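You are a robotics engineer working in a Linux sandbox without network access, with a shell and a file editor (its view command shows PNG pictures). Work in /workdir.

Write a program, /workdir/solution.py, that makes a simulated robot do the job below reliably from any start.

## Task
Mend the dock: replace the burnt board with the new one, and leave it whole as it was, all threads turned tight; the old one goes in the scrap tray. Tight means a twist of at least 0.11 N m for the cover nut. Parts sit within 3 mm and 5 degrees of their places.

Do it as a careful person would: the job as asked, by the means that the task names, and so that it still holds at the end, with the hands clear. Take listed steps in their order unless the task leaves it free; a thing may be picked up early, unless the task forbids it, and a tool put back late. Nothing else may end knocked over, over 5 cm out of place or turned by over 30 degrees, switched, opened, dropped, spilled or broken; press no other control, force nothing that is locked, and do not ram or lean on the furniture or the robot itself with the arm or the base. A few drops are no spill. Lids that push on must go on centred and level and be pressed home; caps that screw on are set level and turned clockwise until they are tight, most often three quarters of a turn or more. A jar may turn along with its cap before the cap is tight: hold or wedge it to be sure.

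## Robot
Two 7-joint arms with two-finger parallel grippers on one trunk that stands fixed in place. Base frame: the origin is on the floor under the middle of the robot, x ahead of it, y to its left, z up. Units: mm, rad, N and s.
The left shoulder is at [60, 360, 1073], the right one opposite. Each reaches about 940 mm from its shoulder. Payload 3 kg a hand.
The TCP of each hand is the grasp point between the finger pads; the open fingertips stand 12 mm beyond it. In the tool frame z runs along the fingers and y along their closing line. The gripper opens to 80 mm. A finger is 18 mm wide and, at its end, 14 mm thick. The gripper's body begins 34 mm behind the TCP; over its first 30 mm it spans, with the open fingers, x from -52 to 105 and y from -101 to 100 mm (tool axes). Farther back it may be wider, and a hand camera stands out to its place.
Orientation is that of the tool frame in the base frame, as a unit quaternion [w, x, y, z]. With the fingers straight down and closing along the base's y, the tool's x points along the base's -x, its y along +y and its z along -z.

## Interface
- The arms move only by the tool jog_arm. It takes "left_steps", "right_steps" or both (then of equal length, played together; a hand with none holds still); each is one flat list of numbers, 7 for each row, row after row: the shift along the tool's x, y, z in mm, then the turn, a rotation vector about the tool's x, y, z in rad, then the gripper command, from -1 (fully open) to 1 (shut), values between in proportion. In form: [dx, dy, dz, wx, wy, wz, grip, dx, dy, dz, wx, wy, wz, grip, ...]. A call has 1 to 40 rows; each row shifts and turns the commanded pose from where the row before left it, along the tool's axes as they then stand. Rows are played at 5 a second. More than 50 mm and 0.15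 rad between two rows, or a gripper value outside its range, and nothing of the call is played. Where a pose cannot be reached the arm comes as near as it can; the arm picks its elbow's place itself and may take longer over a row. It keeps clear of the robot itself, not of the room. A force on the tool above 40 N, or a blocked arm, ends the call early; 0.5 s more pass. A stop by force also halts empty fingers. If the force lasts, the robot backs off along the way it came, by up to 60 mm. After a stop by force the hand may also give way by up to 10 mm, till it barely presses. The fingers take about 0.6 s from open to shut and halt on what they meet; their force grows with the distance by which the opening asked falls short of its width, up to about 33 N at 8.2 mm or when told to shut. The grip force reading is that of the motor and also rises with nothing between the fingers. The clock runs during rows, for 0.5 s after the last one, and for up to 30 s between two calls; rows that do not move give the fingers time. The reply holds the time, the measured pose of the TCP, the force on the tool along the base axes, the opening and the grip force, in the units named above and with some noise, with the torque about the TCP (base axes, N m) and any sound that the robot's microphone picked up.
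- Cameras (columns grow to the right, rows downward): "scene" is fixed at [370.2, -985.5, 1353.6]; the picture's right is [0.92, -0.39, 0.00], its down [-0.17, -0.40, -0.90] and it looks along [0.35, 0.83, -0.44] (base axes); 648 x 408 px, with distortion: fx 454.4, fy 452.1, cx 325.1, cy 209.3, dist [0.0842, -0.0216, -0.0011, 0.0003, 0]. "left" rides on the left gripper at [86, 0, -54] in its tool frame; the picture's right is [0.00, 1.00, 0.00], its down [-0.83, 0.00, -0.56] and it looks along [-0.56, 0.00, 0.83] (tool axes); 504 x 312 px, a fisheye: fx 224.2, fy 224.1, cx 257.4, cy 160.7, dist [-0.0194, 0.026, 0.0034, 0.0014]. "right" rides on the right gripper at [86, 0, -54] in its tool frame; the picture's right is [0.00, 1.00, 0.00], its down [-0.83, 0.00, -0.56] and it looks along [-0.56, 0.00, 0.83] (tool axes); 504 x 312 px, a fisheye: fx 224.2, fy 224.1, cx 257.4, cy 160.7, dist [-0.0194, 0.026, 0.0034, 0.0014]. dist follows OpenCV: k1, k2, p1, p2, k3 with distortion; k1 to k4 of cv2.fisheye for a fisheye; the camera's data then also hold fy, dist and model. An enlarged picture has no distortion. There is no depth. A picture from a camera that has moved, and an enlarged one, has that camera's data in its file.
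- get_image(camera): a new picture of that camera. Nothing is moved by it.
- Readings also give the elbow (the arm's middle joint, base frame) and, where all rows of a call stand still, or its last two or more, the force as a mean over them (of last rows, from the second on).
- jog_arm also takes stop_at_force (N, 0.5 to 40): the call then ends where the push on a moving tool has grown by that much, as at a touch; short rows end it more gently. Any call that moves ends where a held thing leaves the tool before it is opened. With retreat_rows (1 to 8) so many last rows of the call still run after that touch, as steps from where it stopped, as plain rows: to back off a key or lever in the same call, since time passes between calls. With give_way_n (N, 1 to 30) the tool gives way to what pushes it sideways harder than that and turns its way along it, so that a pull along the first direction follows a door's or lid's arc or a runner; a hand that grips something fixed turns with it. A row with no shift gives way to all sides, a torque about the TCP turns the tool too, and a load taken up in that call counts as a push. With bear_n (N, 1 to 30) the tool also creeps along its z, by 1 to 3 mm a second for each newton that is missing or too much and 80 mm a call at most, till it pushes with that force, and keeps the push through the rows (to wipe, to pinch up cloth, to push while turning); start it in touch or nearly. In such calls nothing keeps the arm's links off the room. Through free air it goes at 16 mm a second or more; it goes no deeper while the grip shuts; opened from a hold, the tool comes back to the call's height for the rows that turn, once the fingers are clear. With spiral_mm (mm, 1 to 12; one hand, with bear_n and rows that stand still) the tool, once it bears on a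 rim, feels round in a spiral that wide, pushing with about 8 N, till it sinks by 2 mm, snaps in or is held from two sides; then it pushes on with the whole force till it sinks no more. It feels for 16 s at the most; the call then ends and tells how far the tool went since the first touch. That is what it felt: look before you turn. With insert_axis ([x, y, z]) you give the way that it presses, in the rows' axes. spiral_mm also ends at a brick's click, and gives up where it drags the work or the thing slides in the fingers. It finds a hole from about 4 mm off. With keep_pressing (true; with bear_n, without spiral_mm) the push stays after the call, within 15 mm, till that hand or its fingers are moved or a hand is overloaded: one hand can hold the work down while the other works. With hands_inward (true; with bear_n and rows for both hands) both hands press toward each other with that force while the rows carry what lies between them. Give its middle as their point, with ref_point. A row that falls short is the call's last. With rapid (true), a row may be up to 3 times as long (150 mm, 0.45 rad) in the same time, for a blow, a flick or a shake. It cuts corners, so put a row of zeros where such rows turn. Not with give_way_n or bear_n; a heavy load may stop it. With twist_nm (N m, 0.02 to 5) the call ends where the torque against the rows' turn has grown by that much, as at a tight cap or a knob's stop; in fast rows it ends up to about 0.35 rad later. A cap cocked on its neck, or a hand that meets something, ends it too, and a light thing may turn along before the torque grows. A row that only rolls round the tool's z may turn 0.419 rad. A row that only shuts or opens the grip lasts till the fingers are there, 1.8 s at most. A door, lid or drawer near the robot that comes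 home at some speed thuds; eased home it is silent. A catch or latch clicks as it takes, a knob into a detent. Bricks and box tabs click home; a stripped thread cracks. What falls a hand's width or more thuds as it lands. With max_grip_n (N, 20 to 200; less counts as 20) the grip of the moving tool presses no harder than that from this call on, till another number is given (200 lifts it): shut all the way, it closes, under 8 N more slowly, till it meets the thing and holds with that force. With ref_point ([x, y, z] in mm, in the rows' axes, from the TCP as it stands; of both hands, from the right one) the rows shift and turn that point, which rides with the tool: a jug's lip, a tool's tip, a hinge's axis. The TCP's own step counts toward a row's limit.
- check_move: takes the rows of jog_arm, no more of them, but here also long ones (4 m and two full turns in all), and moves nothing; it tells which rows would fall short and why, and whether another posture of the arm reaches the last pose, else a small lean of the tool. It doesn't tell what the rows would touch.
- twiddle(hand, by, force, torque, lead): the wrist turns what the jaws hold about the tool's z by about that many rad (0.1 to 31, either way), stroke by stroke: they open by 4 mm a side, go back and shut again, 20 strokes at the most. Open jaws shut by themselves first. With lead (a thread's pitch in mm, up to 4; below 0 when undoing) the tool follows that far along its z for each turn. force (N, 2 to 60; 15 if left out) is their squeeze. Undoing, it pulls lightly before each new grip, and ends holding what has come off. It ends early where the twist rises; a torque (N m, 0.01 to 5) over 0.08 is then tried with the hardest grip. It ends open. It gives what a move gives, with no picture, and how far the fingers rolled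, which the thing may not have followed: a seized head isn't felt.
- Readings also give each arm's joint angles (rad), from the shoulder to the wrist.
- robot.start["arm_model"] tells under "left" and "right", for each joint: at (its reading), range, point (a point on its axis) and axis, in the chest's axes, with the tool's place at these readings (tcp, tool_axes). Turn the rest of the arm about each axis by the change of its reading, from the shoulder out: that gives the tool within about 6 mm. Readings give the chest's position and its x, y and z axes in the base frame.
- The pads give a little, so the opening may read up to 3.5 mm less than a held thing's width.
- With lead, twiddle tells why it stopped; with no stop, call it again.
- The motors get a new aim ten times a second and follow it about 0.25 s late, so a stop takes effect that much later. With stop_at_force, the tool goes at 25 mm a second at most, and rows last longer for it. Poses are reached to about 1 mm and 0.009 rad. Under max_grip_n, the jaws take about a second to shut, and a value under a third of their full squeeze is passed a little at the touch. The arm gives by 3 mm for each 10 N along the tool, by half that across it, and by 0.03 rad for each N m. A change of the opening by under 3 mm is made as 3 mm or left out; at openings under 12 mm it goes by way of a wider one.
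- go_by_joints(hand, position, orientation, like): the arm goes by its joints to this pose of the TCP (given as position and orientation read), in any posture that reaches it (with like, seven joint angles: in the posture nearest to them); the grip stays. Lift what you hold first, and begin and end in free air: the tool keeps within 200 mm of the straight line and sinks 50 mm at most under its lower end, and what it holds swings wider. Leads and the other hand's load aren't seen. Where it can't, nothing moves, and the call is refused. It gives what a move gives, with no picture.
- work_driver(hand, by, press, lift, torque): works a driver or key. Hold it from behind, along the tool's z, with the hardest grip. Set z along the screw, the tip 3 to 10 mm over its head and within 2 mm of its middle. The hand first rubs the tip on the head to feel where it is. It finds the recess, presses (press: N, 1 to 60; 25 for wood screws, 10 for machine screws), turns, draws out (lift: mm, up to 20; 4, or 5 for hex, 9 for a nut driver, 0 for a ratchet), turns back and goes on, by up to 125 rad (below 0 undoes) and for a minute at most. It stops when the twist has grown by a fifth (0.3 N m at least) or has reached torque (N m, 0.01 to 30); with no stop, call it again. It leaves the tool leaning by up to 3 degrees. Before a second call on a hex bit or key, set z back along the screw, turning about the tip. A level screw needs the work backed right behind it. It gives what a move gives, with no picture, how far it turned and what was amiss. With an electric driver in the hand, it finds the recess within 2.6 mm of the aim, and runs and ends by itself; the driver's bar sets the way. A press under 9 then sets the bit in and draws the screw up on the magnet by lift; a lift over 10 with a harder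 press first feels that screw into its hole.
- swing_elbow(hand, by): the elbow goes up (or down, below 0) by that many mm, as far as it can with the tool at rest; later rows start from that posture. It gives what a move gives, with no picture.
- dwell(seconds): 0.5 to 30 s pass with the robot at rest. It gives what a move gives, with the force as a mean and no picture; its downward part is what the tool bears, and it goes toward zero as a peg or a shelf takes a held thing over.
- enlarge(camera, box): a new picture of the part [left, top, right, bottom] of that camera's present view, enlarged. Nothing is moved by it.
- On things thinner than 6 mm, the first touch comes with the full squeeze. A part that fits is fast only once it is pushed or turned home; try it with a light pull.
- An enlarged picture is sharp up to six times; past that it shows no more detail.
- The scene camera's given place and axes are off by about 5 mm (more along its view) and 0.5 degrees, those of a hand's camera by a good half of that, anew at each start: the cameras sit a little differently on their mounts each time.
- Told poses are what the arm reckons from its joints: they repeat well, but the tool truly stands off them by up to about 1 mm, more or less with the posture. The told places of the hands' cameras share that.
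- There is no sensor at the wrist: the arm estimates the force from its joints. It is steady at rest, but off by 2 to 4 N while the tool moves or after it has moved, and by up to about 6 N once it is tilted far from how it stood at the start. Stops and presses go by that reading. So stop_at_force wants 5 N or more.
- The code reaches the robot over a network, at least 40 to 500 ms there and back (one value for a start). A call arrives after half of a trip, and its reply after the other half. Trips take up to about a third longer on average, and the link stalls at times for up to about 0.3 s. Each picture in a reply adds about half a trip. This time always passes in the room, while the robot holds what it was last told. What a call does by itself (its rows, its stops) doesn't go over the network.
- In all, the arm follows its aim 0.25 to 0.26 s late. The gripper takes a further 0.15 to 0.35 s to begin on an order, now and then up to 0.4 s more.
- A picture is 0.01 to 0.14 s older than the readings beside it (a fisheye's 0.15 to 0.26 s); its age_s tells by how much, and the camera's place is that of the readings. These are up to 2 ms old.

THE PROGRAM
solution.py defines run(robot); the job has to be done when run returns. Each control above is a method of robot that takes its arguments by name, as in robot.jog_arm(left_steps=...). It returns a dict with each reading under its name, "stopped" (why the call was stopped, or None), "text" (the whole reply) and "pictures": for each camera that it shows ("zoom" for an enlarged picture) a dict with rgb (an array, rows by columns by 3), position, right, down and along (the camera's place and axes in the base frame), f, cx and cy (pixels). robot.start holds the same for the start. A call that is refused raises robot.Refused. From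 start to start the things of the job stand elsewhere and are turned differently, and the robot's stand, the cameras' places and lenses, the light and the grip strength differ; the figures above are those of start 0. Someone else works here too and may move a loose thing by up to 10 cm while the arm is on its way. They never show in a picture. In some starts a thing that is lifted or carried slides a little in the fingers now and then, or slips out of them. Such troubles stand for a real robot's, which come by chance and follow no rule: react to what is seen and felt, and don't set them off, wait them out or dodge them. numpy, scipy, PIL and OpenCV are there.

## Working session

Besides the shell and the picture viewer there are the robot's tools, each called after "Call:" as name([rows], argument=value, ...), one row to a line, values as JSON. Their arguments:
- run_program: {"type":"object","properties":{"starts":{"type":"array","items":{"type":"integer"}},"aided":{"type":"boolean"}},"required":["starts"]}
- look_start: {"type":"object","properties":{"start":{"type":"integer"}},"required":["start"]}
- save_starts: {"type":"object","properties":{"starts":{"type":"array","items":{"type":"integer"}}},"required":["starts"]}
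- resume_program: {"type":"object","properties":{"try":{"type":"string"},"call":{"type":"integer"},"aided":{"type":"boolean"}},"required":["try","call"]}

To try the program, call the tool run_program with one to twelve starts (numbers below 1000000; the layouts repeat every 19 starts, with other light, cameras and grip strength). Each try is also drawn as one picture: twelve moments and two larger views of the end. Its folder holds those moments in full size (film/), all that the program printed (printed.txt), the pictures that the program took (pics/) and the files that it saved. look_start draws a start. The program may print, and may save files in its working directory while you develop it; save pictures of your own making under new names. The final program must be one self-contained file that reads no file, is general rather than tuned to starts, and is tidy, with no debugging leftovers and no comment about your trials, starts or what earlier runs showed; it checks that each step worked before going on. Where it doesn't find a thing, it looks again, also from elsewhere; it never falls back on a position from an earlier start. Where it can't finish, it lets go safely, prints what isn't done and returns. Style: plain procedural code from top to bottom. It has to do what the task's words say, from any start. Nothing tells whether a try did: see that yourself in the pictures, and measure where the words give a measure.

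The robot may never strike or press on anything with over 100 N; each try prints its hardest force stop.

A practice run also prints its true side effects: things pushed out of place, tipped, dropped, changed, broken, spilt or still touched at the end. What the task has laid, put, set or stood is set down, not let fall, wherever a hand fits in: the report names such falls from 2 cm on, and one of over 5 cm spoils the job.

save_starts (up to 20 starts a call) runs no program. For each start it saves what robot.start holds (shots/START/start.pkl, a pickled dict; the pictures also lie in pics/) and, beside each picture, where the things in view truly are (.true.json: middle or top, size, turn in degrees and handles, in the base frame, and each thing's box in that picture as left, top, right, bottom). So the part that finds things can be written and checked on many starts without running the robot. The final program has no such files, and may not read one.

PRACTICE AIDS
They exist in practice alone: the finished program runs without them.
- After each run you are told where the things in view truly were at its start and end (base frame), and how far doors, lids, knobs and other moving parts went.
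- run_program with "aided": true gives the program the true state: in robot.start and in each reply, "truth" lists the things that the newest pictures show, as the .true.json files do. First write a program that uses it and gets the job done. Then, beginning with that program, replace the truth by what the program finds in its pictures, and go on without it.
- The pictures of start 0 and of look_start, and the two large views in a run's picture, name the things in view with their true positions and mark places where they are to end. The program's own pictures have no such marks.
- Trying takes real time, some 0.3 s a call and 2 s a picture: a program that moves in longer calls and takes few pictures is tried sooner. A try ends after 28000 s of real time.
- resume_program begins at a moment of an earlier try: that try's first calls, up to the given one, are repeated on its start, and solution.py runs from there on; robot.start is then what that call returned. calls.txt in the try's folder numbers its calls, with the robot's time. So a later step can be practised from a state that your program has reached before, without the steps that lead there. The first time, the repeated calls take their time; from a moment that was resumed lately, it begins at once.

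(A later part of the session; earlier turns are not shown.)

```bash
cd /workdir && cat src/d_robot.py
```

```text
# ---------------------------------------------------------------- the arms
# A hand's pose is its tool frame turned upright: z points up the fingers and the camera looks along x.

FLIP = np.diag([-1.0, 1.0, -1.0, 1.0])
SIDES = {"left": 1, "right": -1}
FINGERTIP, FINGER_HALF_WIDTH, FINGER_THICKNESS = 12.0, 9.0, 14.0
# The hand's body and its camera as boxes: back, front, half width and height over the grasp point.
BODY = ((-32, 32, 101, 34), (-32, 52, 101, 44), (-105, 0, 30, 44), (-105, 52, 101, 60))
BODY_CORNERS = np.array([[x, side * y, z] for side in (-1, 1)
                         for x, y, z in ((-105, 45, 52), (-32, 101, 34), (32, 101, 34), (52, 101, 44))])
WRIST_HEIGHT, WRIST_OFFSET, ARM_LENGTH, ROLL_RANGE = 207.0, 88.0, 719.0, 164.0
TOUCH_FORCE = 9.0

state = {}      # the robot, its last readings, the hand at work and where the work area ends
hands = {}      # by hand: commanded pose, grip, load and camera
places = {}     # by thing: its last known pose
shapes = {}     # by thing: the way that it lies
seats = {}      # by part: its place in the housing's frame
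lost = set()    # the parts that have to be searched for
ledges = {}     # points on what else the fingers may meet: the mat's edge, the foam pad, whatever they ran into


class Setback(Exception):
    """A step went wrong in a way that another attempt may mend."""


class Stuck(Exception):
    """The job cannot be finished."""


def call(control, **arguments):
    reply = getattr(state["robot"], control)(**arguments)
    state["readings"].update(reply)
    return reply


def hand_pose(hand):
    pose = pose_at(state["readings"][hand + "_position"])
    pose[:3, :3] = Rotation.from_quat(np.roll(state["readings"][hand + "_orientation"], -1)).as_matrix()
    return pose @ FLIP


def jaw_width(hand):
    return state["readings"][hand + "_width"]


def reach_left(hand, pose):
    """How many mm more the arm could stretch at this pose."""
    wrist = pose[:3, 3] + WRIST_HEIGHT * pose[:3, 2] - hands[hand]["shoulder"]
    return ARM_LENGTH - np.hypot(np.hypot(*wrist[:2]) - WRIST_OFFSET, wrist[2])


def middle_yaw(hand, pose):
    """The hand's yaw at the middle of the wrist's roll."""
    x, y, _ = pose[:3, 3] - hands[hand]["shoulder"]
    return np.degrees(np.arctan2(y, x)) - 45 * SIDES[hand]


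def roll_left(hand, pose):
    return ROLL_RANGE - abs(wrap(yaw_of(pose) - middle_yaw(hand, pose)))


def room_left(pose):
    """How far the hand's body is inside the work area's right end."""
    return carry_points(pose, BODY_CORNERS)[:, 1].min() - state["right end"]


def within_reach(hand, pose, spare=3.0):
    """The pose, drawn into the work area and toward the shoulder as far as the arm's length asks."""
    pose = pose_at([0, max(0.0, -room_left(pose)), 0]) @ pose
    for _ in range(300):
        if reach_left(hand, pose) >= spare:
            break
        pose = pose_at(2 * unit((hands[hand]["shoulder"] - pose[:3, 3]) * [1, 1, 0])) @ pose
    return pose


def poses_between(hand, start, goal, step):
    """A straight way that turns the wrist the way round that it can go."""
    yaws = [middle_yaw(hand, pose) + wrap(yaw_of(pose) - middle_yaw(hand, pose)) for pose in (start, goal)]
    leans = [offset_between(levelled(pose), pose)[3:] for pose in (start, goal)]
    turn = abs(yaws[1] - yaws[0]) + 1.5 * np.linalg.norm(leans[1] - leans[0])
    count = int(np.ceil(max(np.linalg.norm(goal[:3, 3] - start[:3, 3]) / step, turn / 7.5, 1e-6)))
    return [pose_at(start[:3, 3] * (1 - t) + goal[:3, 3] * t, yaws[0] * (1 - t) + yaws[1] * t)
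            @ turned(leans[0] * (1 - t) + leans[1] * t) for t in np.arange(1, count + 1) / count]


def go(hand, *goals, step=40.0, guarded=False):
    """Move through the goals and come to rest. Gives whether the way was free; a lost load is a setback."""
    own, rows = hands[hand], []
    for goal in goals:
        for pose in poses_between(hand, own["aim"], goal, step):
            offset = offset_between(own["aim"] @ FLIP, pose @ FLIP)
            rows.append([*offset[:3], *np.radians(offset[3:]), own["grip"]])
            own["aim"] = pose
    rows += [[0.0] * 6 + [own["grip"]]] * 3
    options = dict(stop_at_force=TOUCH_FORCE) if guarded else {}
    stopped = ""
    while rows and not stopped:
        steps, rows = [float(value) for row in rows[:40] for value in row], rows[40:]
        stopped = call("jog_arm", **{hand + "_steps": steps}, **options)["stopped"] or ""
    miss = offset_between(own["aim"], hand_pose(hand))
    arrived = not stopped and np.linalg.norm(miss[:3]) < 3 and np.linalg.norm(miss[3:]) < 2
    own["aim"] = nudged(own["aim"], miss[None] * (0.4 if arrived else 1.0))[0]
    if own["load"] and (jaw_width(hand) < own["width"] - 4 or "left the tool" in stopped):
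        name = own["load"]
        let_go(hand)
        places[name] = pose_at([*places[name][:2, 3], mat_height()], yaw_of(places[name]))
        lost.add(name)
        raise Setback(f"the {name} slipped out of the fingers")
    return arrived


def set_jaws(hand, opening):
    grip = 1 - opening / 40
    if abs(grip - hands[hand]["grip"]) > 0.01:
        hands[hand]["grip"] = grip
        call("jog_arm", **{hand + "_steps": [0.0] * 6 + [grip]})


def let_go(hand):
    """Ease off, open the fingers and draw the hand up and back."""
    own = hands[hand]
    places[own["load"]], own["load"] = hand_pose(hand) @ own["hold"], None
    go(hand, raised(own["aim"], 0.8))
    set_jaws(hand, own["opening"])
    go(hand, within_reach(hand, raised(own["aim"] @ pose_at([0, 0, 15]), 15)), step=10.0)


def lower(hand, goal, beyond=0.0, slow=5.0):
    """Feel the way down to the goal, and that much beyond. Gives the height over the goal at the end."""
    for _ in range(2):
        start = hand_pose(hand)[2, 3] - goal[2, 3]
        if start < slow + 3 or go(hand, raised(goal, slow), step=4.0, guarded=True):
            go(hand, raised(goal, -beyond), step=1.5, guarded=True)
        height = hand_pose(hand)[2, 3] - goal[2, 3]
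        if height < 1.5 or start - height < 1.0:
            break
    return height


def lift(hand, height):
    goal = raised(hands[hand]["aim"], height)
    if not any(go(hand, goal, step=3.0, guarded=True) for _ in range(3)):
        raise Setback(f"the {hands[hand]['load']} did not come free")


def align(hand, goal, tolerance=0.4):
    """Go to the goal, and again until the hand stands that close to it sideways."""
    for _ in range(4):
        go(hand, goal, step=5.0, guarded=True)
        if apart(hand_pose(hand), goal) < tolerance:
            break


# ---------------------------------------------------------------- keeping clear

def mat_height():
    return places["housing"][2, 3]


def corners_at(name, pose=None):
    return carry_points(places[name] if pose is None else pose, shapes[name]["corners"])


def known_points(*but):
    """Points on the edges of all things known."""
    points = [carry_points(pose, shapes[name]["points"]) for name, pose in places.items() if name not in but]
    return np.concatenate(points + list(ledges.values()))


def known_solids(but):
    return [solid for name, pose in places.items() if name != but for solid in moved(shapes[name]["solid"], pose)]


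def body_gaps(x, y, z, margin):
    """How far the hand's body is above those of the points, given in its frame, that lie under it."""
    return np.concatenate([height - z[(x > back - margin) & (x < front + margin) & (np.abs(y) < side + margin)]
                           for back, front, side, height in BODY])


def headroom(pose, points, opening, load, margin):
    """How far the hand's body, and its fingers with their load, are above the given points."""
    x, y, z = carry_points(inverse(pose), points).T
    fingers = (np.abs(x) < FINGER_HALF_WIDTH + margin) & (np.abs(y) < opening / 2 + FINGER_THICKNESS + margin)
    gaps = [body_gaps(x, y, z, margin), -FINGERTIP - z[fingers]]
    if load is not None:
        least, most = load.min(axis=0), load.max(axis=0)
        gaps.append(least[2] - z[(x > least[0] - margin) & (x < most[0] + margin)
                                 & (y > least[1] - margin) & (y < most[1] + margin)])
    return np.min(np.concatenate(gaps), initial=np.inf)


def can_work(hand, pose, points, opening, spare=0.0):
    """Whether the arm reaches this pose with the hand's body and its open fingers clear of the points."""
    if reach_left(hand, pose) < 7 + spare or roll_left(hand, pose) < 8 + spare or room_left(pose) < spare:
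        return False
    x, y, z = carry_points(inverse(pose), points).T
    out, margin = np.abs(y) - opening / 2, 1 + spare / 4
    fingers = ((np.abs(x) < FINGER_HALF_WIDTH + margin + 3 * (z > 4)) & (z > -FINGERTIP - 1)
               & (out > -1) & (out < FINGER_THICKNESS + margin + 0.75 * np.maximum(z - 4, 0)))
    return not fingers.any() and (body_gaps(x, y, z, 3 + spare) > 3).all()


def travel(hand, goal):
    """Rise, cross over and come to stand at or above the goal, no higher than the things on the way ask."""
    own, load = hands[hand], None
    step, margin, gap, floor = 20.0, 14.0, 12.0, mat_height() + 45
    if own["load"]:
        step, margin, gap = 12.0, 6.0, 10.0 if own["width"] > 18 else 6.0
        load = corners_at(own["load"], own["hold"])
    way = [own["aim"]] + poses_between(hand, own["aim"], goal, step)
    points, heights = known_points(own["load"]), []
    for share, pose in zip(np.linspace(0, 1, len(way)), way):
        if own["load"]:
            floor = pose[2, 3] + mat_height() + 6 + gap - carry_points(pose, load)[:, 2].min()
        elif share < 1:
            floor = max(pose[2, 3], mat_height() + (85 if apart(way[0], goal) > 25 else 45))
        else:
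            floor = mat_height() + 45
        heights.append(max(floor, pose[2, 3] + gap - headroom(pose, points, jaw_width(hand), load, margin),
                           goal[2, 3] if apart(pose, goal) < 30 else 0))
    heights = [max(heights[max(0, k - 1):k + 2]) for k in range(len(way))] + [heights[-1]]
    way = [within_reach(hand, raised(pose, height - pose[2, 3])) for pose, height in zip(way + [goal], heights)]
    if not go(hand, *way, step=15.0 if own["load"] else 40.0) and not go(hand, way[-1], guarded=True):
        raise Setback(f"the {hand} hand did not get through")


def parking(hand):
    return pose_at(hands[hand]["shoulder"] + [390, 140 * SIDES[hand], 130])


def park(hand):
    """Up, back toward the trunk and out to the side."""
    rest, now = parking(hand), hands[hand]["aim"]
    up = within_reach(hand, raised(now, max(0.0, rest[2, 3] - 200 - now[2, 3])))
    go(hand, up, pose_at([rest[0, 3], up[1, 3], rest[2, 3]]), rest)


def unwind(hand):
    """Park the hand and bring its arm back to the posture that it had at the start."""
    park(hand)
    try:
        call("go_by_joints", hand=hand, position=state["readings"][hand + "_position"],
             orientation=state["readings"][hand + "_orientation"], like=hands[hand]["posture"])
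    except state["robot"].Refused:
        print(f"The {hand} arm keeps its posture.")
    hands[hand]["aim"] = hand_pose(hand)


def use(hand):
    """Make this the hand at work, with the other out of its way, its elbow up and its camera calibrated."""
    twisted = abs(state["readings"][hand + "_joint angles"][2]) > 1.0
    if state["working"] != hand:
        park(state["working"])
    if twisted:
        unwind(hand)
    if state["working"] != hand or twisted:
        state["working"] = hand
        rest = parking(hand)
        go(hand, pose_at([rest[0, 3], places["housing"][1, 3], rest[2, 3]]))
    if not hands[hand]["calibrated"]:
        calibrate(hand)
    return hand


def best_hand(pose):
    """The hand at work if it reaches well above the pose with ease, else the one that reaches it better."""
    pose = raised(levelled(pose), 40)
    if reach_left(state["working"], pose) >= 20:
        return state["working"]
    return max(hands, key=lambda hand: reach_left(hand, pose))
```

```bash
cd /workdir && cat src/e_look.py
```

```text
# ---------------------------------------------------------------- finding things

SURE, CLEAR = 0.5, 0.8      # the scores from which a fit counts as the thing, and needs no second try
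BENCH_GUESS = 850.0
STEEP_LEANS = [turned(lean, [0, 0, 8]) @ pose_at([0, 0, -8])
               for lean in ([45, 0, 0], [-45, 0, 0], [0, 45, 0], [0, -45, 0])]


def look(hand, corners=None):
    """A picture from the hand's camera; enlarged around the corners, if given."""
    own = hands[hand]
    picture = None
    if corners is not None:
        lens = dict(own["lens"], told=hand_pose(hand) @ own["camera"], mount=own["mount"])
        pixels = to_pixels(lens, corners)
        least, most = np.clip(pixels.min(axis=0) - 12, 0, own["size"]), np.clip(pixels.max(axis=0) + 12, 0, own["size"])
        if (most - least).min() > 20:
            middle, half = (least + most) / 2, np.maximum((most - least) / 2, 42)
            window = np.r_[np.maximum(middle - half, 0), np.minimum(middle + half, own["size"])]
            picture = call("enlarge", camera=hand, box=[int(value) for value in window])["pictures"]["zoom"]
    if picture is None:
        picture = call("get_image", camera=hand)["pictures"][hand]
    return make_view(picture, hand_pose(hand), jaw_width(hand), own["mount"], own["cast"])


def look_past_load(hand, corners=None):
    own, view = hands[hand], look(hand, corners)
    for solid in shapes[own["load"]]["solid"]:
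        view = hide(view, carry_points(hand_pose(hand) @ own["hold"], solid["corners"] * 1.03))
    return view


def look_closely(hand, name, corners, yaws, height):
    """Enlarged pictures of the corners from that height above them, at the yaws or as near as leaves the sight free."""
    point, inner = [*corners[:, :2].mean(axis=0), corners[:, 2].max() + height], (corners + corners.mean(axis=0)) / 2
    others, views, used = known_solids(name), [], []
    for yaw in yaws:
        choices = []
        for swing in range(-180, 180, 30):
            stand = within_reach(hand, pose_at(point, yaw + swing), 5.0)
            hidden = np.mean(first_hits(others, (stand @ hands[hand]["camera"])[:3, 3], inner)[1] < 0.9)
            barred = roll_left(hand, stand) < 4 or any(abs(wrap(yaw + swing - other)) < 45 for other in used)
            choices.append((abs(swing) + 300 * hidden + 1000 * barred, stand))
        stand = min(choices, key=lambda choice: choice[0])[1]
        travel(hand, stand)
        used.append(yaw_of(stand))
        views.append(look(hand, corners))
    return views


def two_sides(hand, pose, last=None):
    """Two yaws at right angles that the wrist can take over this pose, ending with the last if that is given."""
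    middle = middle_yaw(hand, pose)
    yaw = middle + np.clip(wrap((yaw_of(hands[hand]["aim"]) if last is None else last) - middle), -150, 150)
    other = yaw - 90 * np.sign(yaw - middle + 1e-6)
    return (yaw, other) if last is None else (other, yaw)


def overview(hand, point, yaw=0.0):
    """A wide picture of the bench around a point."""
    stand = pose_at([*point[:2], mat_height() + 190], yaw) @ pose_at([-70, 0, 0])
    set_jaws(hand, 80)
    travel(hand, within_reach(hand, stand, 20.0))
    return look(hand)


def fit_shape(views, shape, guess, height_spread=4.0, slant=None):
    slant = slant or shape["slant"]
    spread = [3, 3, height_spread, slant, slant, 3 if shape["period"] else 0.01]
    return fit_from(views, shape["model"], guess, spread, guess if tilt_of(guess) > 4 else levelled(guess))


def candidates(views, shape, around, span, heights):
    """Poses at which the colours suggest this shape, with how well they match, the likeliest first."""
    found, yaws = [], np.arange(0, shape["period"] or 1, 5.0 if np.ptp(shape["corners"]) > 30 else 15.0)
    for height in heights:
        for pose in sweep(views, shape["rough"], [*around[:2], height], span, yaws, 4):
            found.append((colour_match(views, shape["rough"], pose), pose))
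    kept = []
    for match, pose in sorted(found, key=lambda item: -item[0]):
        if match > 0.2 and all(np.abs(offset_between(pose, other)).max() > 12 for _, other in kept):
            kept.append((match, pose))
    return kept


def nearest_turn(name, pose):
    """Of the turns that look alike, the one nearest to the last known."""
    change = wrap(yaw_of(pose) - yaw_of(places.get(name, pose)))
    return pose @ pose_at([0, 0, 0], 180 * (shapes[name]["period"] == 180 and abs(change) > 90))


def hide_twin(views, name):
    """The views with the other nut masked, if the thing is a nut."""
    for other, place in places.items():
        if other != name and other not in lost and SHAPES[other] is SHAPES[name]:
            views = [hide(view, carry_points(place, shapes[other]["corners"] * 1.12)) for view in views]
    return views


def is_distinct(shape):
    """Whether the shape shows so many details that nothing else is taken for it."""
    return shape["period"] and not shape["doubt"]


def could_rest(name, shape, pose):
    """Whether a thing could lie like this: not too steeply, and on the ground or over something known."""
    height = carry_points(pose, shape["corners"])[:, 2].min() - mat_height()
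    borne = height < 20 or any(apart(pose, place) < 130 for other, place in places.items() if other != name)
    return tilt_of(pose) < (78 if is_distinct(shape) else 40) and height > -25 and borne


def identify(views, name, around, heights, options=None):
    """The best fit near a point among the ways in which the thing can lie: score, shape and pose."""
    views, best = hide_twin(views, name), (0.0, SHAPES[name][0], None)
    for shape in options or SHAPES[name]:
        guesses = poses_by_holes(views) if shape["model"] is SHIELD else []
        guesses += [pose for _, pose in candidates(views, shape, around, 36, heights)[:3]]
        starts = [(guess, shape["slant"]) for guess in guesses]
        if "grip" in shape:
            starts += [(guess, 12.0) for guess in guesses]
            starts += [(guess @ lean, 14.0) for guess in guesses[:2] for lean in STEEP_LEANS if is_distinct(shape)]
        for guess, slant in starts:
            if best[0] >= CLEAR and (best[1] is shape or is_distinct(best[1])) or best[0] >= SURE + 0.1 and slant > 12:
                break
            pose, score = fit_shape(views, shape, guess, 5.0 if slant <= 12 else 8.0, slant)
            if score < CLEAR or not is_distinct(shape):
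                score -= 0.006 * np.clip(tilt_of(pose) - 15, 0, 25)
            if (score - shape["doubt"] > best[0] - best[1]["doubt"] + 0.02 * (slant > shape["slant"])
                    and could_rest(name, shape, pose)):
                best = score, shape, pose
    return best


def recognise(views, name, guess):
    """The thing's pose if the views show it at or near the guess, else None. A loose part may have tipped over."""
    shape = shapes[name]
    pose, score = fit_shape(hide_twin(views, name), shape, guess)
    if score < CLEAR:
        options = [shape] if is_upright(name) and not is_aside(name) else None
        other = identify(views, name, guess[:3, 3], [guess[2, 3]], options)
        if other[0] - other[1]["doubt"] > score - shape["doubt"] + 0.06:
            score, shape, pose = other
    if score < SURE + shape["doubt"] / 2:
        return None
    shapes[name] = shape
    return nearest_turn(name, pose)


def space_around(name, point):
    """The corners of a box that holds the thing, however it lies near the point."""
    half = np.abs(SHAPES[name][0]["corners"][:, :2]).max() + 20
    tallest = max(shape["corners"][:, 2].max() for shape in SHAPES[name])
    return point + corners_of([box(0, 0, 2 * half, 2 * half, -5, tallest + 5)])


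def search(hand, name, around):
    """Look for a thing from several places, farther afield each time, and note where and how it lies."""
    dock, loose = places["housing"][:3, 3], "grip" in SHAPES[name][0]
    far, near = (mat_height() + np.array(steps if loose else [0]) for steps in ([-3, 12, 36], [-8, 0, 8, 16, 27, 39]))
    sideways = -90.0 * SIDES[hand]
    for point, yaw, span in ((around, 0, 140), (around, sideways, 140), (around + [90, 0, 0], 0, 200),
                             (dock, 0, 300), (dock + [0, 250, 0], 0, 300), (dock + [60, -100, 0], sideways, 300)):
        views = hide_twin([overview(hand, point, yaw)], name)
        hints = sorted((hint for shape in SHAPES[name] for hint in candidates(views, shape, point, span, far)),
                       key=lambda hint: np.linalg.norm(hint[1][:2, 3] - around[:2]) / 1000 - hint[0])
        spots, fits = [dock] * (name == "shield"), []
        for _, pose in hints:
            if len(spots) < 5 and all(np.linalg.norm(pose[:2, 3] - spot[:2]) > 25 for spot in spots):
                spots.append(pose[:3, 3])
        for spot in spots:
            fits.append(identify([look(hand, space_around(name, spot))], name, spot, far))
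            if fits[-1][0] >= CLEAR and not fits[-1][1]["doubt"]:
                break
        fits = sorted((fit for fit in fits if fit[0] > SURE - 0.15), key=lambda fit: fit[1]["doubt"] - fit[0])
        for score, shape, pose in fits[:3]:
            if loose and not (score >= CLEAR and is_distinct(shape)):
                space = space_around(name, pose[:3, 3])
                views = look_closely(hand, name, space, two_sides(hand, pose), max(30.0, np.ptp(space[:, 0]) / 2))
                score, shape, pose = identify(views, name, pose[:3, 3], near)
            if score >= SURE + shape["doubt"] / 2:
                shapes[name] = shape
                note_place(name, nearest_turn(name, pose))
                lost.discard(name)
                return
    raise Stuck(f"the {name} was not found")


def locate(hand, name, yaw=None):
    """Measure a thing from close by, a small one from two sides. If it is not seen, search and try another side."""
    swings = [0, 45, -45, 90, -90, 0, 180]
    for _ in range(len(swings)):
        guess, corners = places[name], corners_at(name)
        if np.ptp(shapes[name]["corners"]) < 30:
            yaws = two_sides(hand, guess, yaw)
        else:
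            turns = [yaw_of(guess), yaw_of(guess) + 180] if yaw is None else [yaw]
            yaws = [max(turns, key=lambda angle: min(40, roll_left(hand, pose_at(guess[:3, 3], angle))))]
        views = look_closely(hand, name, corners, np.add(yaws, swings[0]), 42.0 if len(yaws) == 1 else 32.0)
        pose = recognise(views, name, guess)
        if pose is None:
            search(hand, name, guess[:3, 3])
            if apart(places[name], guess) < 8:
                swings.pop(0)
            continue
        note_place(name, pose)
        if apart(pose, guess) < 4 and abs(wrap(yaw_of(pose) - yaw_of(guess))) < 5:
            return pose
    raise Stuck(f"the {name} could not be measured")


def note_place(name, pose):
    """Note a thing's pose; what is in the dock moves with the housing."""
    if name == "housing":
        pose = levelled(pose)
        for part in [part for part in seats if is_seated(part, 3.0)]:
            places[part] = pose @ inverse(places[name]) @ places[part]
    if name in ledges and apart(pose, places[name]) > 2:
        del ledges[name]
    places[name] = pose


def seat_of(name):
    return places["housing"] @ seats[name]


def resting_pose(name):
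    return places[name] if tilt_of(places[name]) > 2.5 else levelled(places[name])


def is_upright(name):
    return shapes[name] is SHAPES[name][0]


def is_seated(name, slack=1.0):
    period = shapes[name]["period"]
    shift = carry_points(inverse(seat_of(name)), places[name][:3, 3])
    twist = wrap(yaw_of(places[name]) - yaw_of(seat_of(name)), period) if period else 0.0
    return (name not in lost and is_upright(name) and np.hypot(*shift[:2]) < 2.0 * slack and abs(shift[2]) < 2.0 * slack
            and tilt_of(places[name]) < 2.5 * slack and abs(twist) < 3 * slack)


def is_aside(name):
    x, y, _ = carry_points(inverse(places["housing"]), corners_at(name)).T
    return name not in lost and (x.min() > 68 or x.max() < -68 or y.min() > 48 or y.max() < -48)


def locate_dock():
    """Measure the dock, by its cover while that is on, else by its rim. Gives the hand that did it."""
    hand = use(best_hand(places["housing"]))
    if is_seated("cover", 3.0):
        before = places["cover"]
        housing = locate(hand, "cover") @ inverse(before) @ places["housing"]
        places["cover"] = before
        note_place("housing", housing)
    elif is_aside("cover"):
        locate(hand, "housing")
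    return hand


def fit_between_fingers(hand, name, guess):
    """The pose of a part between the fingers, which fix all but its slide and its swing; None if it is not seen."""
    view = look(hand, corners_at(name, guess))
    if shapes[name]["period"]:
        spreads = [2, 0.3, 2, 0.3, 2, 0.3], [6, 0.3, 6, 0.3, 12, 0.3]
        loose = [10, 0.6, 10, 0.5, 20, 0.5]
    else:
        spreads = [0.2, 0.2, 2, 0.05, 0.05, 0.01], [0.2, 0.2, 5, 0.05, 0.05, 0.01]
        loose = [0.05, 0.05, 6, 0.05, 0.05, 0.01]
    best = None, SURE - 0.1
    for spread in spreads:
        best = max(best, fit_from([view], shapes[name]["model"], guess, spread, None, loose), key=lambda fit: fit[1])
        if best[1] > CLEAR - 0.1:
            break
    return best[0]


def close_range_bias(hand, name):
    """With the open fingers around a part: the step from where it lies to where it seems to lie from so near."""
    place = resting_pose(name)
    seen = fit_between_fingers(hand, name, place)
    return inverse(place) @ seen if seen is not None and apart(seen, place) < 2.5 else np.eye(4)


def measure_hold(hand):
    """Measure how the load sits in the fingers."""
    own = hands[hand]
    name, pose = own["load"], hand_pose(hand)
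    seen = fit_between_fingers(hand, name, pose @ own["hold"] @ own["bias"])
    if seen is None:
        raise Setback(f"the {name} was not seen in the fingers")
    own["hold"] = inverse(pose) @ seen @ inverse(own["bias"])
    if np.linalg.norm(offset_between(own["first hold"], own["hold"]) * [1 / 10, 0, 1 / 12, 0, 1 / 8, 0]) > 1:
        raise Setback(f"the {name} has slid too far in the fingers")


def is_still_there(hand, model, pose, corners):
    """With the load in hand, check that something level has not moved."""
    spread = [1.5, 1.5, 0.05, 0.02, 0.02, 0.01 if model is STUD else 1.0]
    found, score = fit_from([look_past_load(hand, corners)], model, pose, spread)
    return score > SURE - 0.12 and apart(found, pose) < 1.8


def find_dock(hand):
    """Find the closed dock from high up and note where its parts must be."""
    rest, cover = parking(hand), shapes["cover"]
    for bench in BENCH_GUESS + np.array([0, -40, 40, -80, 80]):
        for lookout in ([30, -400, -40], [130, -250, -40], [130, -480, -10]):
            stand = pose_at(rest[:3, 3] + lookout)
            go(hand, stand)
            for _, guess in candidates([look(hand)], cover, stand[:3, 3] + [200, 0, 0], 300,
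                                       [bench + MAT_THICKNESS + RIM_HEIGHT])[:5]:
                pose, score = fit_shape([look(hand, corners_at("cover", guess))], cover, guess, 10.0)
                if tilt_of(pose) < 4 and score > SURE + 0.1:
                    places["housing"] = pose_at(pose[:3, 3] - [0, 0, RIM_HEIGHT], wrap(yaw_of(pose) + 90, 180) - 90)
                    seats.update({"cover": pose_at([0, 0, RIM_HEIGHT]), "shield": pose_at([0, 0, 4.8]),
                                  "burnt board": pose_at([0, 0, 10]), "left nut": pose_at([-STUD_X, 0, COVER_TOP]),
                                  "right nut": pose_at([STUD_X, 0, COVER_TOP])})
                    places.update({name: seat_of(name) for name in seats})
                    return
    raise Stuck("the dock was not found")


def calibrate(hand):
    """Find the camera's true mount by looking at the dock while the wrist rolls."""
    own = hands[hand]
    name = "housing" if is_aside("cover") else "cover"
    set_jaws(hand, 80)
    for _ in range(4):
        cameras, poses = [], []
        stand = within_reach(hand, raised(places["housing"], 98), 25.0)
        for roll in (0, 100, 50, -50, -100):
            travel(hand, pose_at(stand[:3, 3], middle_yaw(hand, stand) + roll))
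            view = look(hand, corners_at(name))
            pose = recognise([view], name, places[name])
            if pose is not None:
                cameras.append(view["told"])
                poses.append(pose)
        if len(poses) >= 3:
            pose, mount, misfit = solve_mount(cameras, poses)
            if misfit < 1.5:
                break
        else:
            before = places[name]
            search(hand, name, before[:3, 3])
            pose = places[name]
            places["cover"] = before if name == "cover" else places["cover"]
        note_place("housing", pose_at([*pose[:2, 3], mat_height()], yaw_of(pose)))
    else:
        raise Stuck(f"the {hand} camera could not be calibrated")
    housing = raised(pose, -RIM_HEIGHT if name == "cover" else 0)
    rise = mat_height() - housing[2, 3] if any(other["calibrated"] for other in hands.values()) else 0.0
    own.update(mount=mount, calibrated=True)
    raise_camera(hand, rise)
    note_place("housing", raised(housing, rise))


def raise_camera(hand, rise):
    own = hands[hand]
    own["mount"] = inverse(own["camera"]) @ raised(own["camera"] @ own["mount"], rise)


def feel_height():
    """Touch the cover with the fingertips, which settles how high the camera sits on the hand."""
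    for _ in range(3):
        hand = locate_dock()
        set_jaws(hand, 70)
        touch = raised(places["housing"], COVER_TOP + FINGERTIP)
        if abs(wrap(yaw_of(touch) - yaw_of(hand_pose(hand)))) > 90:
            touch = touch @ pose_at([0, 0, 0], 180)
        go(hand, raised(touch, 35))
        rise = lower(hand, raised(touch, -14), slow=26.0) - 14
        go(hand, raised(touch, 45))
        if abs(rise) < 12:
            raise_camera(hand, rise)
            note_place("housing", raised(places["housing"], rise))
            return
    raise Stuck("the cover was not felt where it was seen")


# ---------------------------------------------------------------- free places

CELL = 3.0


def map_ground(hand):
    """A grid over the work area: its points, which of them are bare, and which of those are on the mat."""
    dock = places["housing"][:3, 3]
    grid = np.stack(np.meshgrid(np.arange(-240, 150, CELL), np.arange(-240, 600, CELL), [0.0], indexing="ij"), -1)
    grid = grid[:, :, 0] + dock
    mat, wood, pad = np.zeros((3,) + grid.shape[:2], np.uint8)
    for offset in (0, 280):
        view = overview(hand, dock + [-20, offset, 0])
        for ground, colour, height in ((mat, "mat", 0), (wood, "wood", -MAT_THICKNESS), (pad, "pink", PAD_THICKNESS)):
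            ground |= sample(likeness(view, colour, 1.0) * view["seen"], to_pixels(view, grid + [0, 0, height])) > 0.5
    near = np.ones((5, 5), np.uint8)
    ground = dict(grid=grid, mat=np.float32(mat), bare=mat | wood | (cv2.dilate(mat, near) & cv2.dilate(wood, near)))
    ledges["mat"] = grid[(mat & cv2.dilate(wood, near)) > 0] - [0, 0, 2]
    ledges["pad"] = grid[cv2.morphologyEx(pad, cv2.MORPH_OPEN, near) > 0] + [0, 0, PAD_THICKNESS - 1]
    for name in places:
        occupy(ground, corners_at(name))
    return ground


def occupy(ground, corners):
    cells = (corners[:, 1::-1] - ground["grid"][0, 0, 1::-1]) / CELL
    cv2.fillConvexPoly(ground["bare"], cv2.convexHull(np.round(cells).astype(np.int32)), 0)


def free_spots(ground, half, yaws):
    """Costs and poses at which a rectangle of these half sides lies on bare mat or bench, the handiest first."""
    grid, axis = ground["grid"], np.arange(-48, 49) * CELL
    room = cv2.distanceTransform(np.pad(ground["bare"], 1), cv2.DIST_L2, 5)[1:-1, 1:-1] * CELL
    from_mat = cv2.distanceTransform(np.uint8(ground["mat"] == 0), cv2.DIST_L2, 5) * CELL
    cells = np.stack(np.meshgrid(axis, axis, [0.0], indexing="ij"), -1)[:, :, 0]
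    from_edge = grid[..., 0] - grid[ground["bare"].argmax(axis=0), 0, 0]
    spots = []
    for rank, yaw in enumerate(yaws):
        area = (np.abs(carry_points(pose_at([0, 0, 0], -yaw), cells)[..., :2]) <= np.add(half, 1)).all(axis=-1)
        margin = cv2.erode(room, area.astype(np.uint8), borderValue=0)
        on_mat = cv2.filter2D(ground["mat"], -1, np.float32(area / area.sum()))
        cost = (np.linalg.norm(grid[..., :2] - places["housing"][:2, 3], axis=-1) - 6 * np.minimum(margin, 20)
                + 3 * np.maximum(60 - from_edge, 0) + 40 * rank
                + 20 * np.maximum(15 - cv2.erode(from_mat, area.astype(np.uint8)), 0) * (on_mat <= 0.005)
                + 400 * ((on_mat > 0.005) & (on_mat < 0.995)) + 800 * ((on_mat > 0.005) & (on_mat < 0.62)))
        for i, j in 2 * np.argwhere(margin[::2, ::2] >= 3):
            spots.append((cost[i, j], grid[i, j] - [0, 0, MAT_THICKNESS * (on_mat[i, j] < 0.005)], yaw))
    return ((cost, pose_at(point, yaw)) for cost, point, yaw in sorted(spots, key=lambda spot: spot[0]))
```

```bash
cd /workdir && sed -n 1,330p src/f_job.py
```

```text
# ---------------------------------------------------------------- planning grasps
# A way to take a part names the hand, the jaws' turn, width and opening, and the hand's pose on the part (grip).
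# Where the square grasp is blocked or out of reach, the hand pitches, rolls, rises or slides along the part.

VARIANTS = sorted(((abs(pitch) / 4 + rise / 2 + 2 * abs(slide), abs(roll) / 3, pitch, roll, rise, slide)
                   for pitch in (0, -3, 3, -6, 6, -10, 10, -16, 16, -24, 24, -32, 32)
                   for roll in (0, -3, 3, -6, 6, -10, 10) for rise in (0, 2, 4, 6) for slide in (0, -0.5, 0.5, -1, 1)),
                  key=lambda item: item[0] + item[1])
SHIFTS = [(0, 0), (-0.7, 0), (0.7, 0), (0, 0.6), (0, -0.6), (-1.4, 0), (1.4, 0), (-0.7, 0.6), (0.7, -0.6), (-0.7, -0.6),
          (0.7, 0.6), (0, 1.2), (0, -1.2)]
NEARLY_SQUARE, PAD_DEPTH, TIPPING_LEAN, TIPPING_ROOM = 2.6, 6.0, -33.0, (100.0, 20.0)


def square_ways(name):
    shape = shapes[name]
    return [dict(hand=hand, shape=shape, width=width, opening=opening, rank=rank, odd=0.0, ease=0.0,
                 turn=turn + more, grip=pose_at(shape["grip"], turn + more))
            for hand in hands for rank, (turn, width, opening) in enumerate(shape["jaws"])
            for more in np.arange(0, 360, 180 if shape["period"] else 22.5)]


def plan_grasp(name, way, *ignored):
    """The way with the nearest grasp that fits the part as it lies, or None."""
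    hand, shape, place, points = way["hand"], shapes[name], resting_pose(name), known_points(name, *ignored)
    points = points[(np.linalg.norm(points - place[:3, 3], axis=1) < 170)]
    middle = pose_at(np.subtract(shape["grip"], [0, 0, PAD_DEPTH]), way["turn"])
    outside = way["opening"] / 2 + FINGER_THICKNESS
    tips = [[i * FINGER_HALF_WIDTH, j * outside, -FINGERTIP] for i in (-1, 1) for j in (-1, 1)]
    if reach_left(hand, place) < -100 or roll_left(hand, place @ middle) < 6:
        return None
    for odd, rolled, pitch, roll, rise, slide in VARIANTS:
        pads = middle @ turned([0, pitch, 0], [slide * way["width"] / 4, 0, rise])
        local = pads @ turned([roll, 0, 0]) @ pose_at([0, 0, PAD_DEPTH])
        pose = place @ local
        if (tilt_of(pose) < 30 and carry_points(local, tips)[:, 2].min() > shape["floor"] + 0.5
                and carry_points(pose, tips)[:, 2].min() > corners_at(name, place)[:, 2].min() + 0.5
                and carry_points(pose, BODY_CORNERS)[:, 2].min() > mat_height() + 10
                and can_work(hand, pose, points, way["opening"])):
            ease = (min(reach_left(hand, pose), 20) + min(roll_left(hand, pose), 40) / 8
                    + 6 * (hand == state["working"]) - 4 * (odd + rolled + way["rank"]))
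            return dict(way, pose=pose, grip=pads @ pose_at([0, 0, PAD_DEPTH]), odd=odd, ease=ease)
    return None


def ways_to_take(name, *ignored):
    """The ways in which the part can be taken where it lies, the easiest first."""
    ways = [way for way in (plan_grasp(name, way, *ignored) for way in square_ways(name)) if way]
    return sorted(ways, key=lambda way: -way["ease"])


def serves_at(way, place, points, spare=0.0):
    return can_work(way["hand"], place @ way["grip"], points, way["opening"], spare)


def footprint(way):
    """Half the sides of the ground that the part and the open fingers need."""
    fingers = np.abs(way["grip"][:2, :2]) @ [FINGER_HALF_WIDTH, way["opening"] / 2 + FINGER_THICKNESS]
    return np.maximum(np.abs(way["shape"]["corners"][:, :2]).max(axis=0), fingers)


def first_spot(ground, name, way, yaws, also=lambda spot: True, room=(0, 0)):
    """Cost and pose of the handiest free place, with some room around it, on which this way can set the part."""
    points = known_points(name)
    for reach, spare, share in ((40, 7, 1.0), (7, 0, 0.3)):
        for cost, spot in free_spots(ground, footprint(way) + np.multiply(room, share), yaws):
            if (reach_left(way["hand"], spot @ way["grip"]) >= reach and serves_at(way, spot, points, spare)
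                    and also(spot)):
                return cost, spot
    return np.inf, None


def choose_spot(name, ways, yaws=None, also=lambda spot: True, room=(0, 0)):
    """One of the ways, and a free place on which it can set the part down, which is None if there is none.

    Room is kept for the large parts that are still in the dock.
    """
    ground = map_ground(state["working"])
    for large in ("cover", "shield"):
        if name.endswith("nut") and is_seated(large, 3.0) and "new board" not in seats:
            plain = next(way for way in square_ways(large) if way["hand"] == max(
                hands, key=lambda hand: min(20, reach_left(hand, raised(places["housing"], 40)))))
            _, spot = first_spot(ground, large, plain, [yaw_of(places[large])])
            if spot is not None:
                occupy(ground, carry_points(spot, corners_of([box(0, 0, *(2 * footprint(plain) + 10), 0, 1)])))
    found = {}
    for way in ways:
        if found.get(way["hand"], [np.inf])[0] == np.inf:
            cost, spot = first_spot(ground, name, way, all_yaws(name, way) if yaws is None else yaws, also, room)
            found[way["hand"]] = cost - 20 * way["ease"], way, spot
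    return min(found.values(), key=lambda choice: choice[0])[1:]


def all_yaws(name, way):
    """Turns for a part that is set aside: as it was in the dock, or those that suit the hand."""
    if name in ("cover", "shield") and is_upright(name):
        return yaw_of(places["housing"]) + np.array([0, 180, 90, -90])
    return np.array([0, -45, 45, -90, 90, 180]) * SIDES[way["hand"]] - way["turn"]


# ---------------------------------------------------------------- handling parts

def close_on(name, way, spare, measured=False):
    """Go down on the part, close the fingers and lift it a little.

    spare: where it goes after a setback; measured: whether its hold is going to be measured.
    """
    hand, grasp, own = way["hand"], way["pose"], hands[way["hand"]]
    set_jaws(hand, way["opening"])
    travel(hand, grasp @ pose_at([0, 0, 25]))
    above = own["aim"]
    go(hand, grasp @ pose_at([0, 0, 22]), step=4.0, guarded=True)
    go(hand, grasp @ pose_at([0, 0, 6]), step=4.0, guarded=True)
    if lower(hand, grasp) > 3.0:
        tips = [[x, side * (way["opening"] / 2 + y), -FINGERTIP]
                for x in (-8, 0, 8) for y in (5, 13) for side in (-1, 1)]
        ledges[name] = np.r_[ledges.get(name, np.zeros((0, 3))), carry_points(hand_pose(hand), tips)]
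        go(hand, above)
        locate(hand, name)
        raise Setback(f"the fingers met something on their way down to the {name}")
    own["bias"] = close_range_bias(hand, name) if measured else np.eye(4)
    set_jaws(hand, 0)
    if abs(jaw_width(hand) - way["width"]) > 3:
        set_jaws(hand, way["opening"])
        go(hand, above)
        lost.add(name)
        raise Setback(f"the fingers did not close on the {name}")
    unguided = [1, 0, 1, 0, 1, 0] if shapes[name]["period"] else [0, 0, 1, 0, 0, 0]
    hold = inverse(nudged(way["grip"], offset_between(grasp, hand_pose(hand))[None] * unguided)[0])
    own.update({"load": name, "hold": hold, "first hold": hold, "width": way["width"], "opening": way["opening"],
                "spare": spare})
    lift(hand, shapes[name].get("entry", 0) + 4)


def take(name, way, spare=None, measured=False):
    """Measure the part once more and take it."""
    before = places[name]
    now = locate(use(way["hand"]), name, yaw_of(way["pose"]))
    fresh = plan_grasp(name, way) if shapes[name] is way["shape"] and apart(now, before) < 10 else None
    if fresh is None or fresh["odd"] > way["odd"] + (1.6 if shapes[name]["period"] else 0.8):
        raise Setback(f"the {name} lies otherwise than planned for")
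    close_on(name, fresh, levelled(places[name]) if spare is None else spare, measured)


def set_down(hand, spot):
    """Carry the load to a level place, lower it till it rests and let go."""
    own = hands[hand]
    name, goal = own["load"], spot @ inverse(own["hold"])
    if not can_work(hand, goal, known_points(name), 0.0):
        goal = within_reach(hand, levelled(goal))
    travel(hand, goal)
    lower(hand, goal, beyond=14.0, slow=8.0)
    let_go(hand)
    places[name] = pose_at([*places[name][:2, 3], spot[2, 3]], yaw_of(places[name]))


def put_back(hand):
    """After a setback, lay whatever the hand still holds on its spare place."""
    for _ in range(2):
        try:
            if hands[hand]["load"]:
                set_down(hand, hands[hand]["spare"])
        except Setback as setback:
            print(f"Setback: {setback}.")


def move_to_spot(name, ways, yaws=None, also=lambda spot: True, room=(0, 0)):
    way, spot = choose_spot(name, ways, yaws, also, room)
    if spot is None:
        raise Stuck(f"there is no free place for the {name}")
    take(name, way, spot)
    set_down(way["hand"], spot)
    locate(way["hand"], name)


def plan_nudge(hand, name):
    """The start and the end of the push with the shut fingers that gives the part the most room, or None."""
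    own, points = carry_points(places[name], shapes[name]["points"]), known_points(name)
    low, tips, pushes = own[:, 2].min(), own[:, 2].max() - 8, []
    walls = [solid["planes"] for solid in known_solids(name) if solid["corners"][:, 2].max() > low + 3]
    for yaw in yaw_of(places["housing"]) + np.arange(0, 360, 15):
        ahead = pose_at([*own[:, :2].mean(axis=0), tips + FINGERTIP], yaw)
        gaps = []
        for length in range(0, 61, 5):
            there = own + length * ahead[:3, 0]
            gaps.append(min((there @ planes[:, :3].T - planes[:, 3]).max(axis=1).min() for planes in walls))
            x, y, _ = carry_points(inverse(places["housing"]), there.mean(axis=0))
            if gaps[-1] < min(gaps[0], 2.0) - 1.0 or (low > mat_height() + 30 and (abs(x) > 62 or abs(y) > 42)):
                break
            if length >= 15:
                pushes.append((min(gaps[-1], 20) - length / 10, length, ahead))
    for _, length, ahead in sorted(pushes, key=lambda push: -push[0]):
        x, y, z = carry_points(inverse(ahead), own).T
        for side in (0, -3, 3, -6, 6, -9, 9, -16, 16):
            for turn in (0, 180, 90, -90):
                along, across = np.roll([FINGER_HALF_WIDTH, FINGER_THICKNESS], turn % 180 // 90)
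                if not ((np.abs(y - side) < across - 3) & (z > 2 - FINGERTIP)).any():
                    continue
                back = x[(np.abs(y - side) < across + 2) & (z > -2 - FINGERTIP)].min() - along
                way = [ahead @ pose_at([back + step, side, 0], turn) for step in np.linspace(-3, length, 8)]
                if all(can_work(hand, pose, points, 0.0, 6.0) for pose in way):
                    return way[0], way[-1]
    return None


def nudge(name):
    """Push a part that cannot be taken away from what it lies against."""
    ledges.pop(name, None)
    hand = use(best_hand(places[name]))
    push = plan_nudge(hand, name)
    if push is None:
        raise Stuck(f"no hand can take the {name} where it lies")
    set_jaws(hand, 0)
    travel(hand, raised(push[0], 20))
    if lower(hand, push[0]) < 3:
        go(hand, push[1], step=3.0, guarded=True)
    go(hand, raised(hands[hand]["aim"], 40), step=10.0)
    lost.add(name)
    raise Setback(f"the {name} had to be nudged free")


def make_room(name):
    """Move away a loose part that keeps the hand from this one; failing that, nudge this one."""
    loose = sorted((other for other in places if other != name and "grip" in shapes[other] and is_aside(other)),
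                   key=lambda other: apart(places[other], places[name]))
    for count, other in enumerate(loose, 1):
        ways = ways_to_take(other) if ways_to_take(name, *loose[:count]) else []
        if ways:
            move_to_spot(other, ways, also=lambda spot: apart(spot, places[name]) > 150)
            raise Setback(f"the {other} lay in the way of the {name}")
    nudge(name)


def way_to(name, wanted):
    """A wanted way to take the part; the part is moved to where there is one, if need be."""
    for _ in range(3):
        ways = ways_to_take(name) or make_room(name)
        for way in ways:
            if wanted(way):
                use(way["hand"])
                return way
        ends, points = [way for way in square_ways(name) if wanted(way)], known_points(name)
        if not ends:
            raise Stuck(f"no hand reaches the place for the {name}")
        move_to_spot(name, ways, also=lambda spot: any(
            reach_left(end["hand"], spot) > 20 and serves_at(end, spot, points) for end in ends))
    raise Stuck(f"the {name} could not be brought within reach")


def turn_over(name):
    """Tip a fallen part onto its next side: take it with the hand leaning one way, set it down leaning the other."""
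    hand, shape, points = "left", shapes[name], known_points(name)
    point, lean = shape["tipping"]
    grip = turned([0, TIPPING_LEAN, 0], point)

    def has_room(place, spare=6.0):
        ends = place @ grip, raised(place @ turned([0, lean, 0], point), 5)
        return reach_left(hand, place) > 45 + 2 * spare and all(can_work(hand, end, points, 60, spare) for end in ends)

    move_to_spot(name, [way_to(name, lambda way: way["hand"] == hand)], [90.0], has_room, TIPPING_ROOM)
    if shapes[name] is not shape:
        return
    place = pose_at(places[name][:3, 3], 90 + wrap(yaw_of(places[name]) - 90, shape["period"] or 0.01))
    if abs(wrap(yaw_of(place) - 90)) > 20 or not has_room(place, 0.0):
        raise Setback(f"the {name} did not stay where it was to be turned over")
    _, width, opening = shape["jaws"][0]
    close_on(name, dict(hand=hand, pose=place @ grip, grip=grip, width=width, opening=opening), place)
    way = poses_between(hand, hands[hand]["aim"], place @ turned([0, lean, 0], point), 100.0)
    low = np.r_[corners_at(name, hands[hand]["hold"]), BODY_CORNERS, [[9, 0, -12], [-9, 0, -12]]]
    way = [raised(pose, place[2, 3] + 5 - carry_points(pose, low)[:, 2].min()) for pose in way]
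    go(hand, *way)
    lower(hand, raised(way[-1], -5), beyond=5.0, slow=8.0)
    let_go(hand)
    go(hand, raised(hands[hand]["aim"], 50), raised(place, 130))
    places[name] = place
    lost.add(name)


def spot_in_tray(name, way):
    """Where this way can lay the part in the tray, best with the hand's bulky side over the dock; or None."""
    tray, points, corners = places["tray"], known_points(name), shapes[name]["corners"]
    x, y, _ = tray[:3, 3] - places["housing"][:3, 3]
    offsets, spots = np.arange(-20, 21, 4), []
    for swing in (0, -10, 10, -20, 20, -40, 40):
        for point in carry_points(tray, [[i, j, TRAY_FLOOR[2]] for i in offsets for j in offsets]):
            spot = pose_at(point, np.degrees(np.arctan2(y, x)) + swing - way["turn"])
            room = (TRAY_FLOOR[:2] - np.abs(carry_points(inverse(tray) @ spot, corners)[:, :2])).min()
            if room >= 4:
                reach = reach_left(way["hand"], spot @ way["grip"])
                spots.append((min(room, 14) + min(reach, 20) - abs(swing) / 5, spot))
    roomy = dict(way, opening=way["opening"] + 4)
    return next((spot for _, spot in sorted(spots, key=lambda spot: -spot[0]) if serves_at(roomy, spot, points)), None)


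def lay_in_tray(name, way):
    """Lay the load in the tray, after making sure that the tray has not moved."""
    hand, tray = way["hand"], levelled(places["tray"])
    spot = spot_in_tray(name, dict(way, grip=inverse(hands[hand]["hold"])))
    if spot is not None:
        travel(hand, raised(spot @ inverse(hands[hand]["hold"]), 30))
        seen, score = fit_from([look_past_load(hand)], TRAY, tray, [3, 3, 0.05, 0.02, 0.02, 2])
        if score > SURE and apart(seen, tray) < 4:
            return set_down(hand, spot)
    lost.add("tray")
    raise Setback("the tray was not where it had been seen")


def push_home(hand, name, seat):
    """Lower the load into its seat. Where it lands on something, try a little aside, away from an end that rose."""
    own, entry = hands[hand], shapes[name]["entry"]
    shifts = [np.array(shift) for shift in SHIFTS]
    while shifts:
        shift = shifts.pop(0)
        goal = seat @ pose_at([*shift, 0]) @ inverse(own["hold"])
        align(hand, raised(goal, entry + 2.5))
        if lower(hand, goal, beyond=2.0, slow=entry + 3) < 1.5:
            return
        lift(hand, goal[2, 3] + entry + 7 - own["aim"][2, 3])
        before = own["hold"]
        measure_hold(hand)
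        about_x, about_y = offset_between(before, own["hold"])[3:5]
        if np.hypot(about_x, about_y) > 1.5:
            shifts = [other for other in shifts if (other - shift) @ unit(np.array([about_y, -about_x])) > 0.3]
    raise Setback(f"the {name} did not go into its place")


def fit_in_dock(hand, name):
    """Carry the load over the housing, make sure of both, and put the one into the other."""
    own, entry, seat = hands[hand], shapes[name]["entry"], seat_of(name)
```

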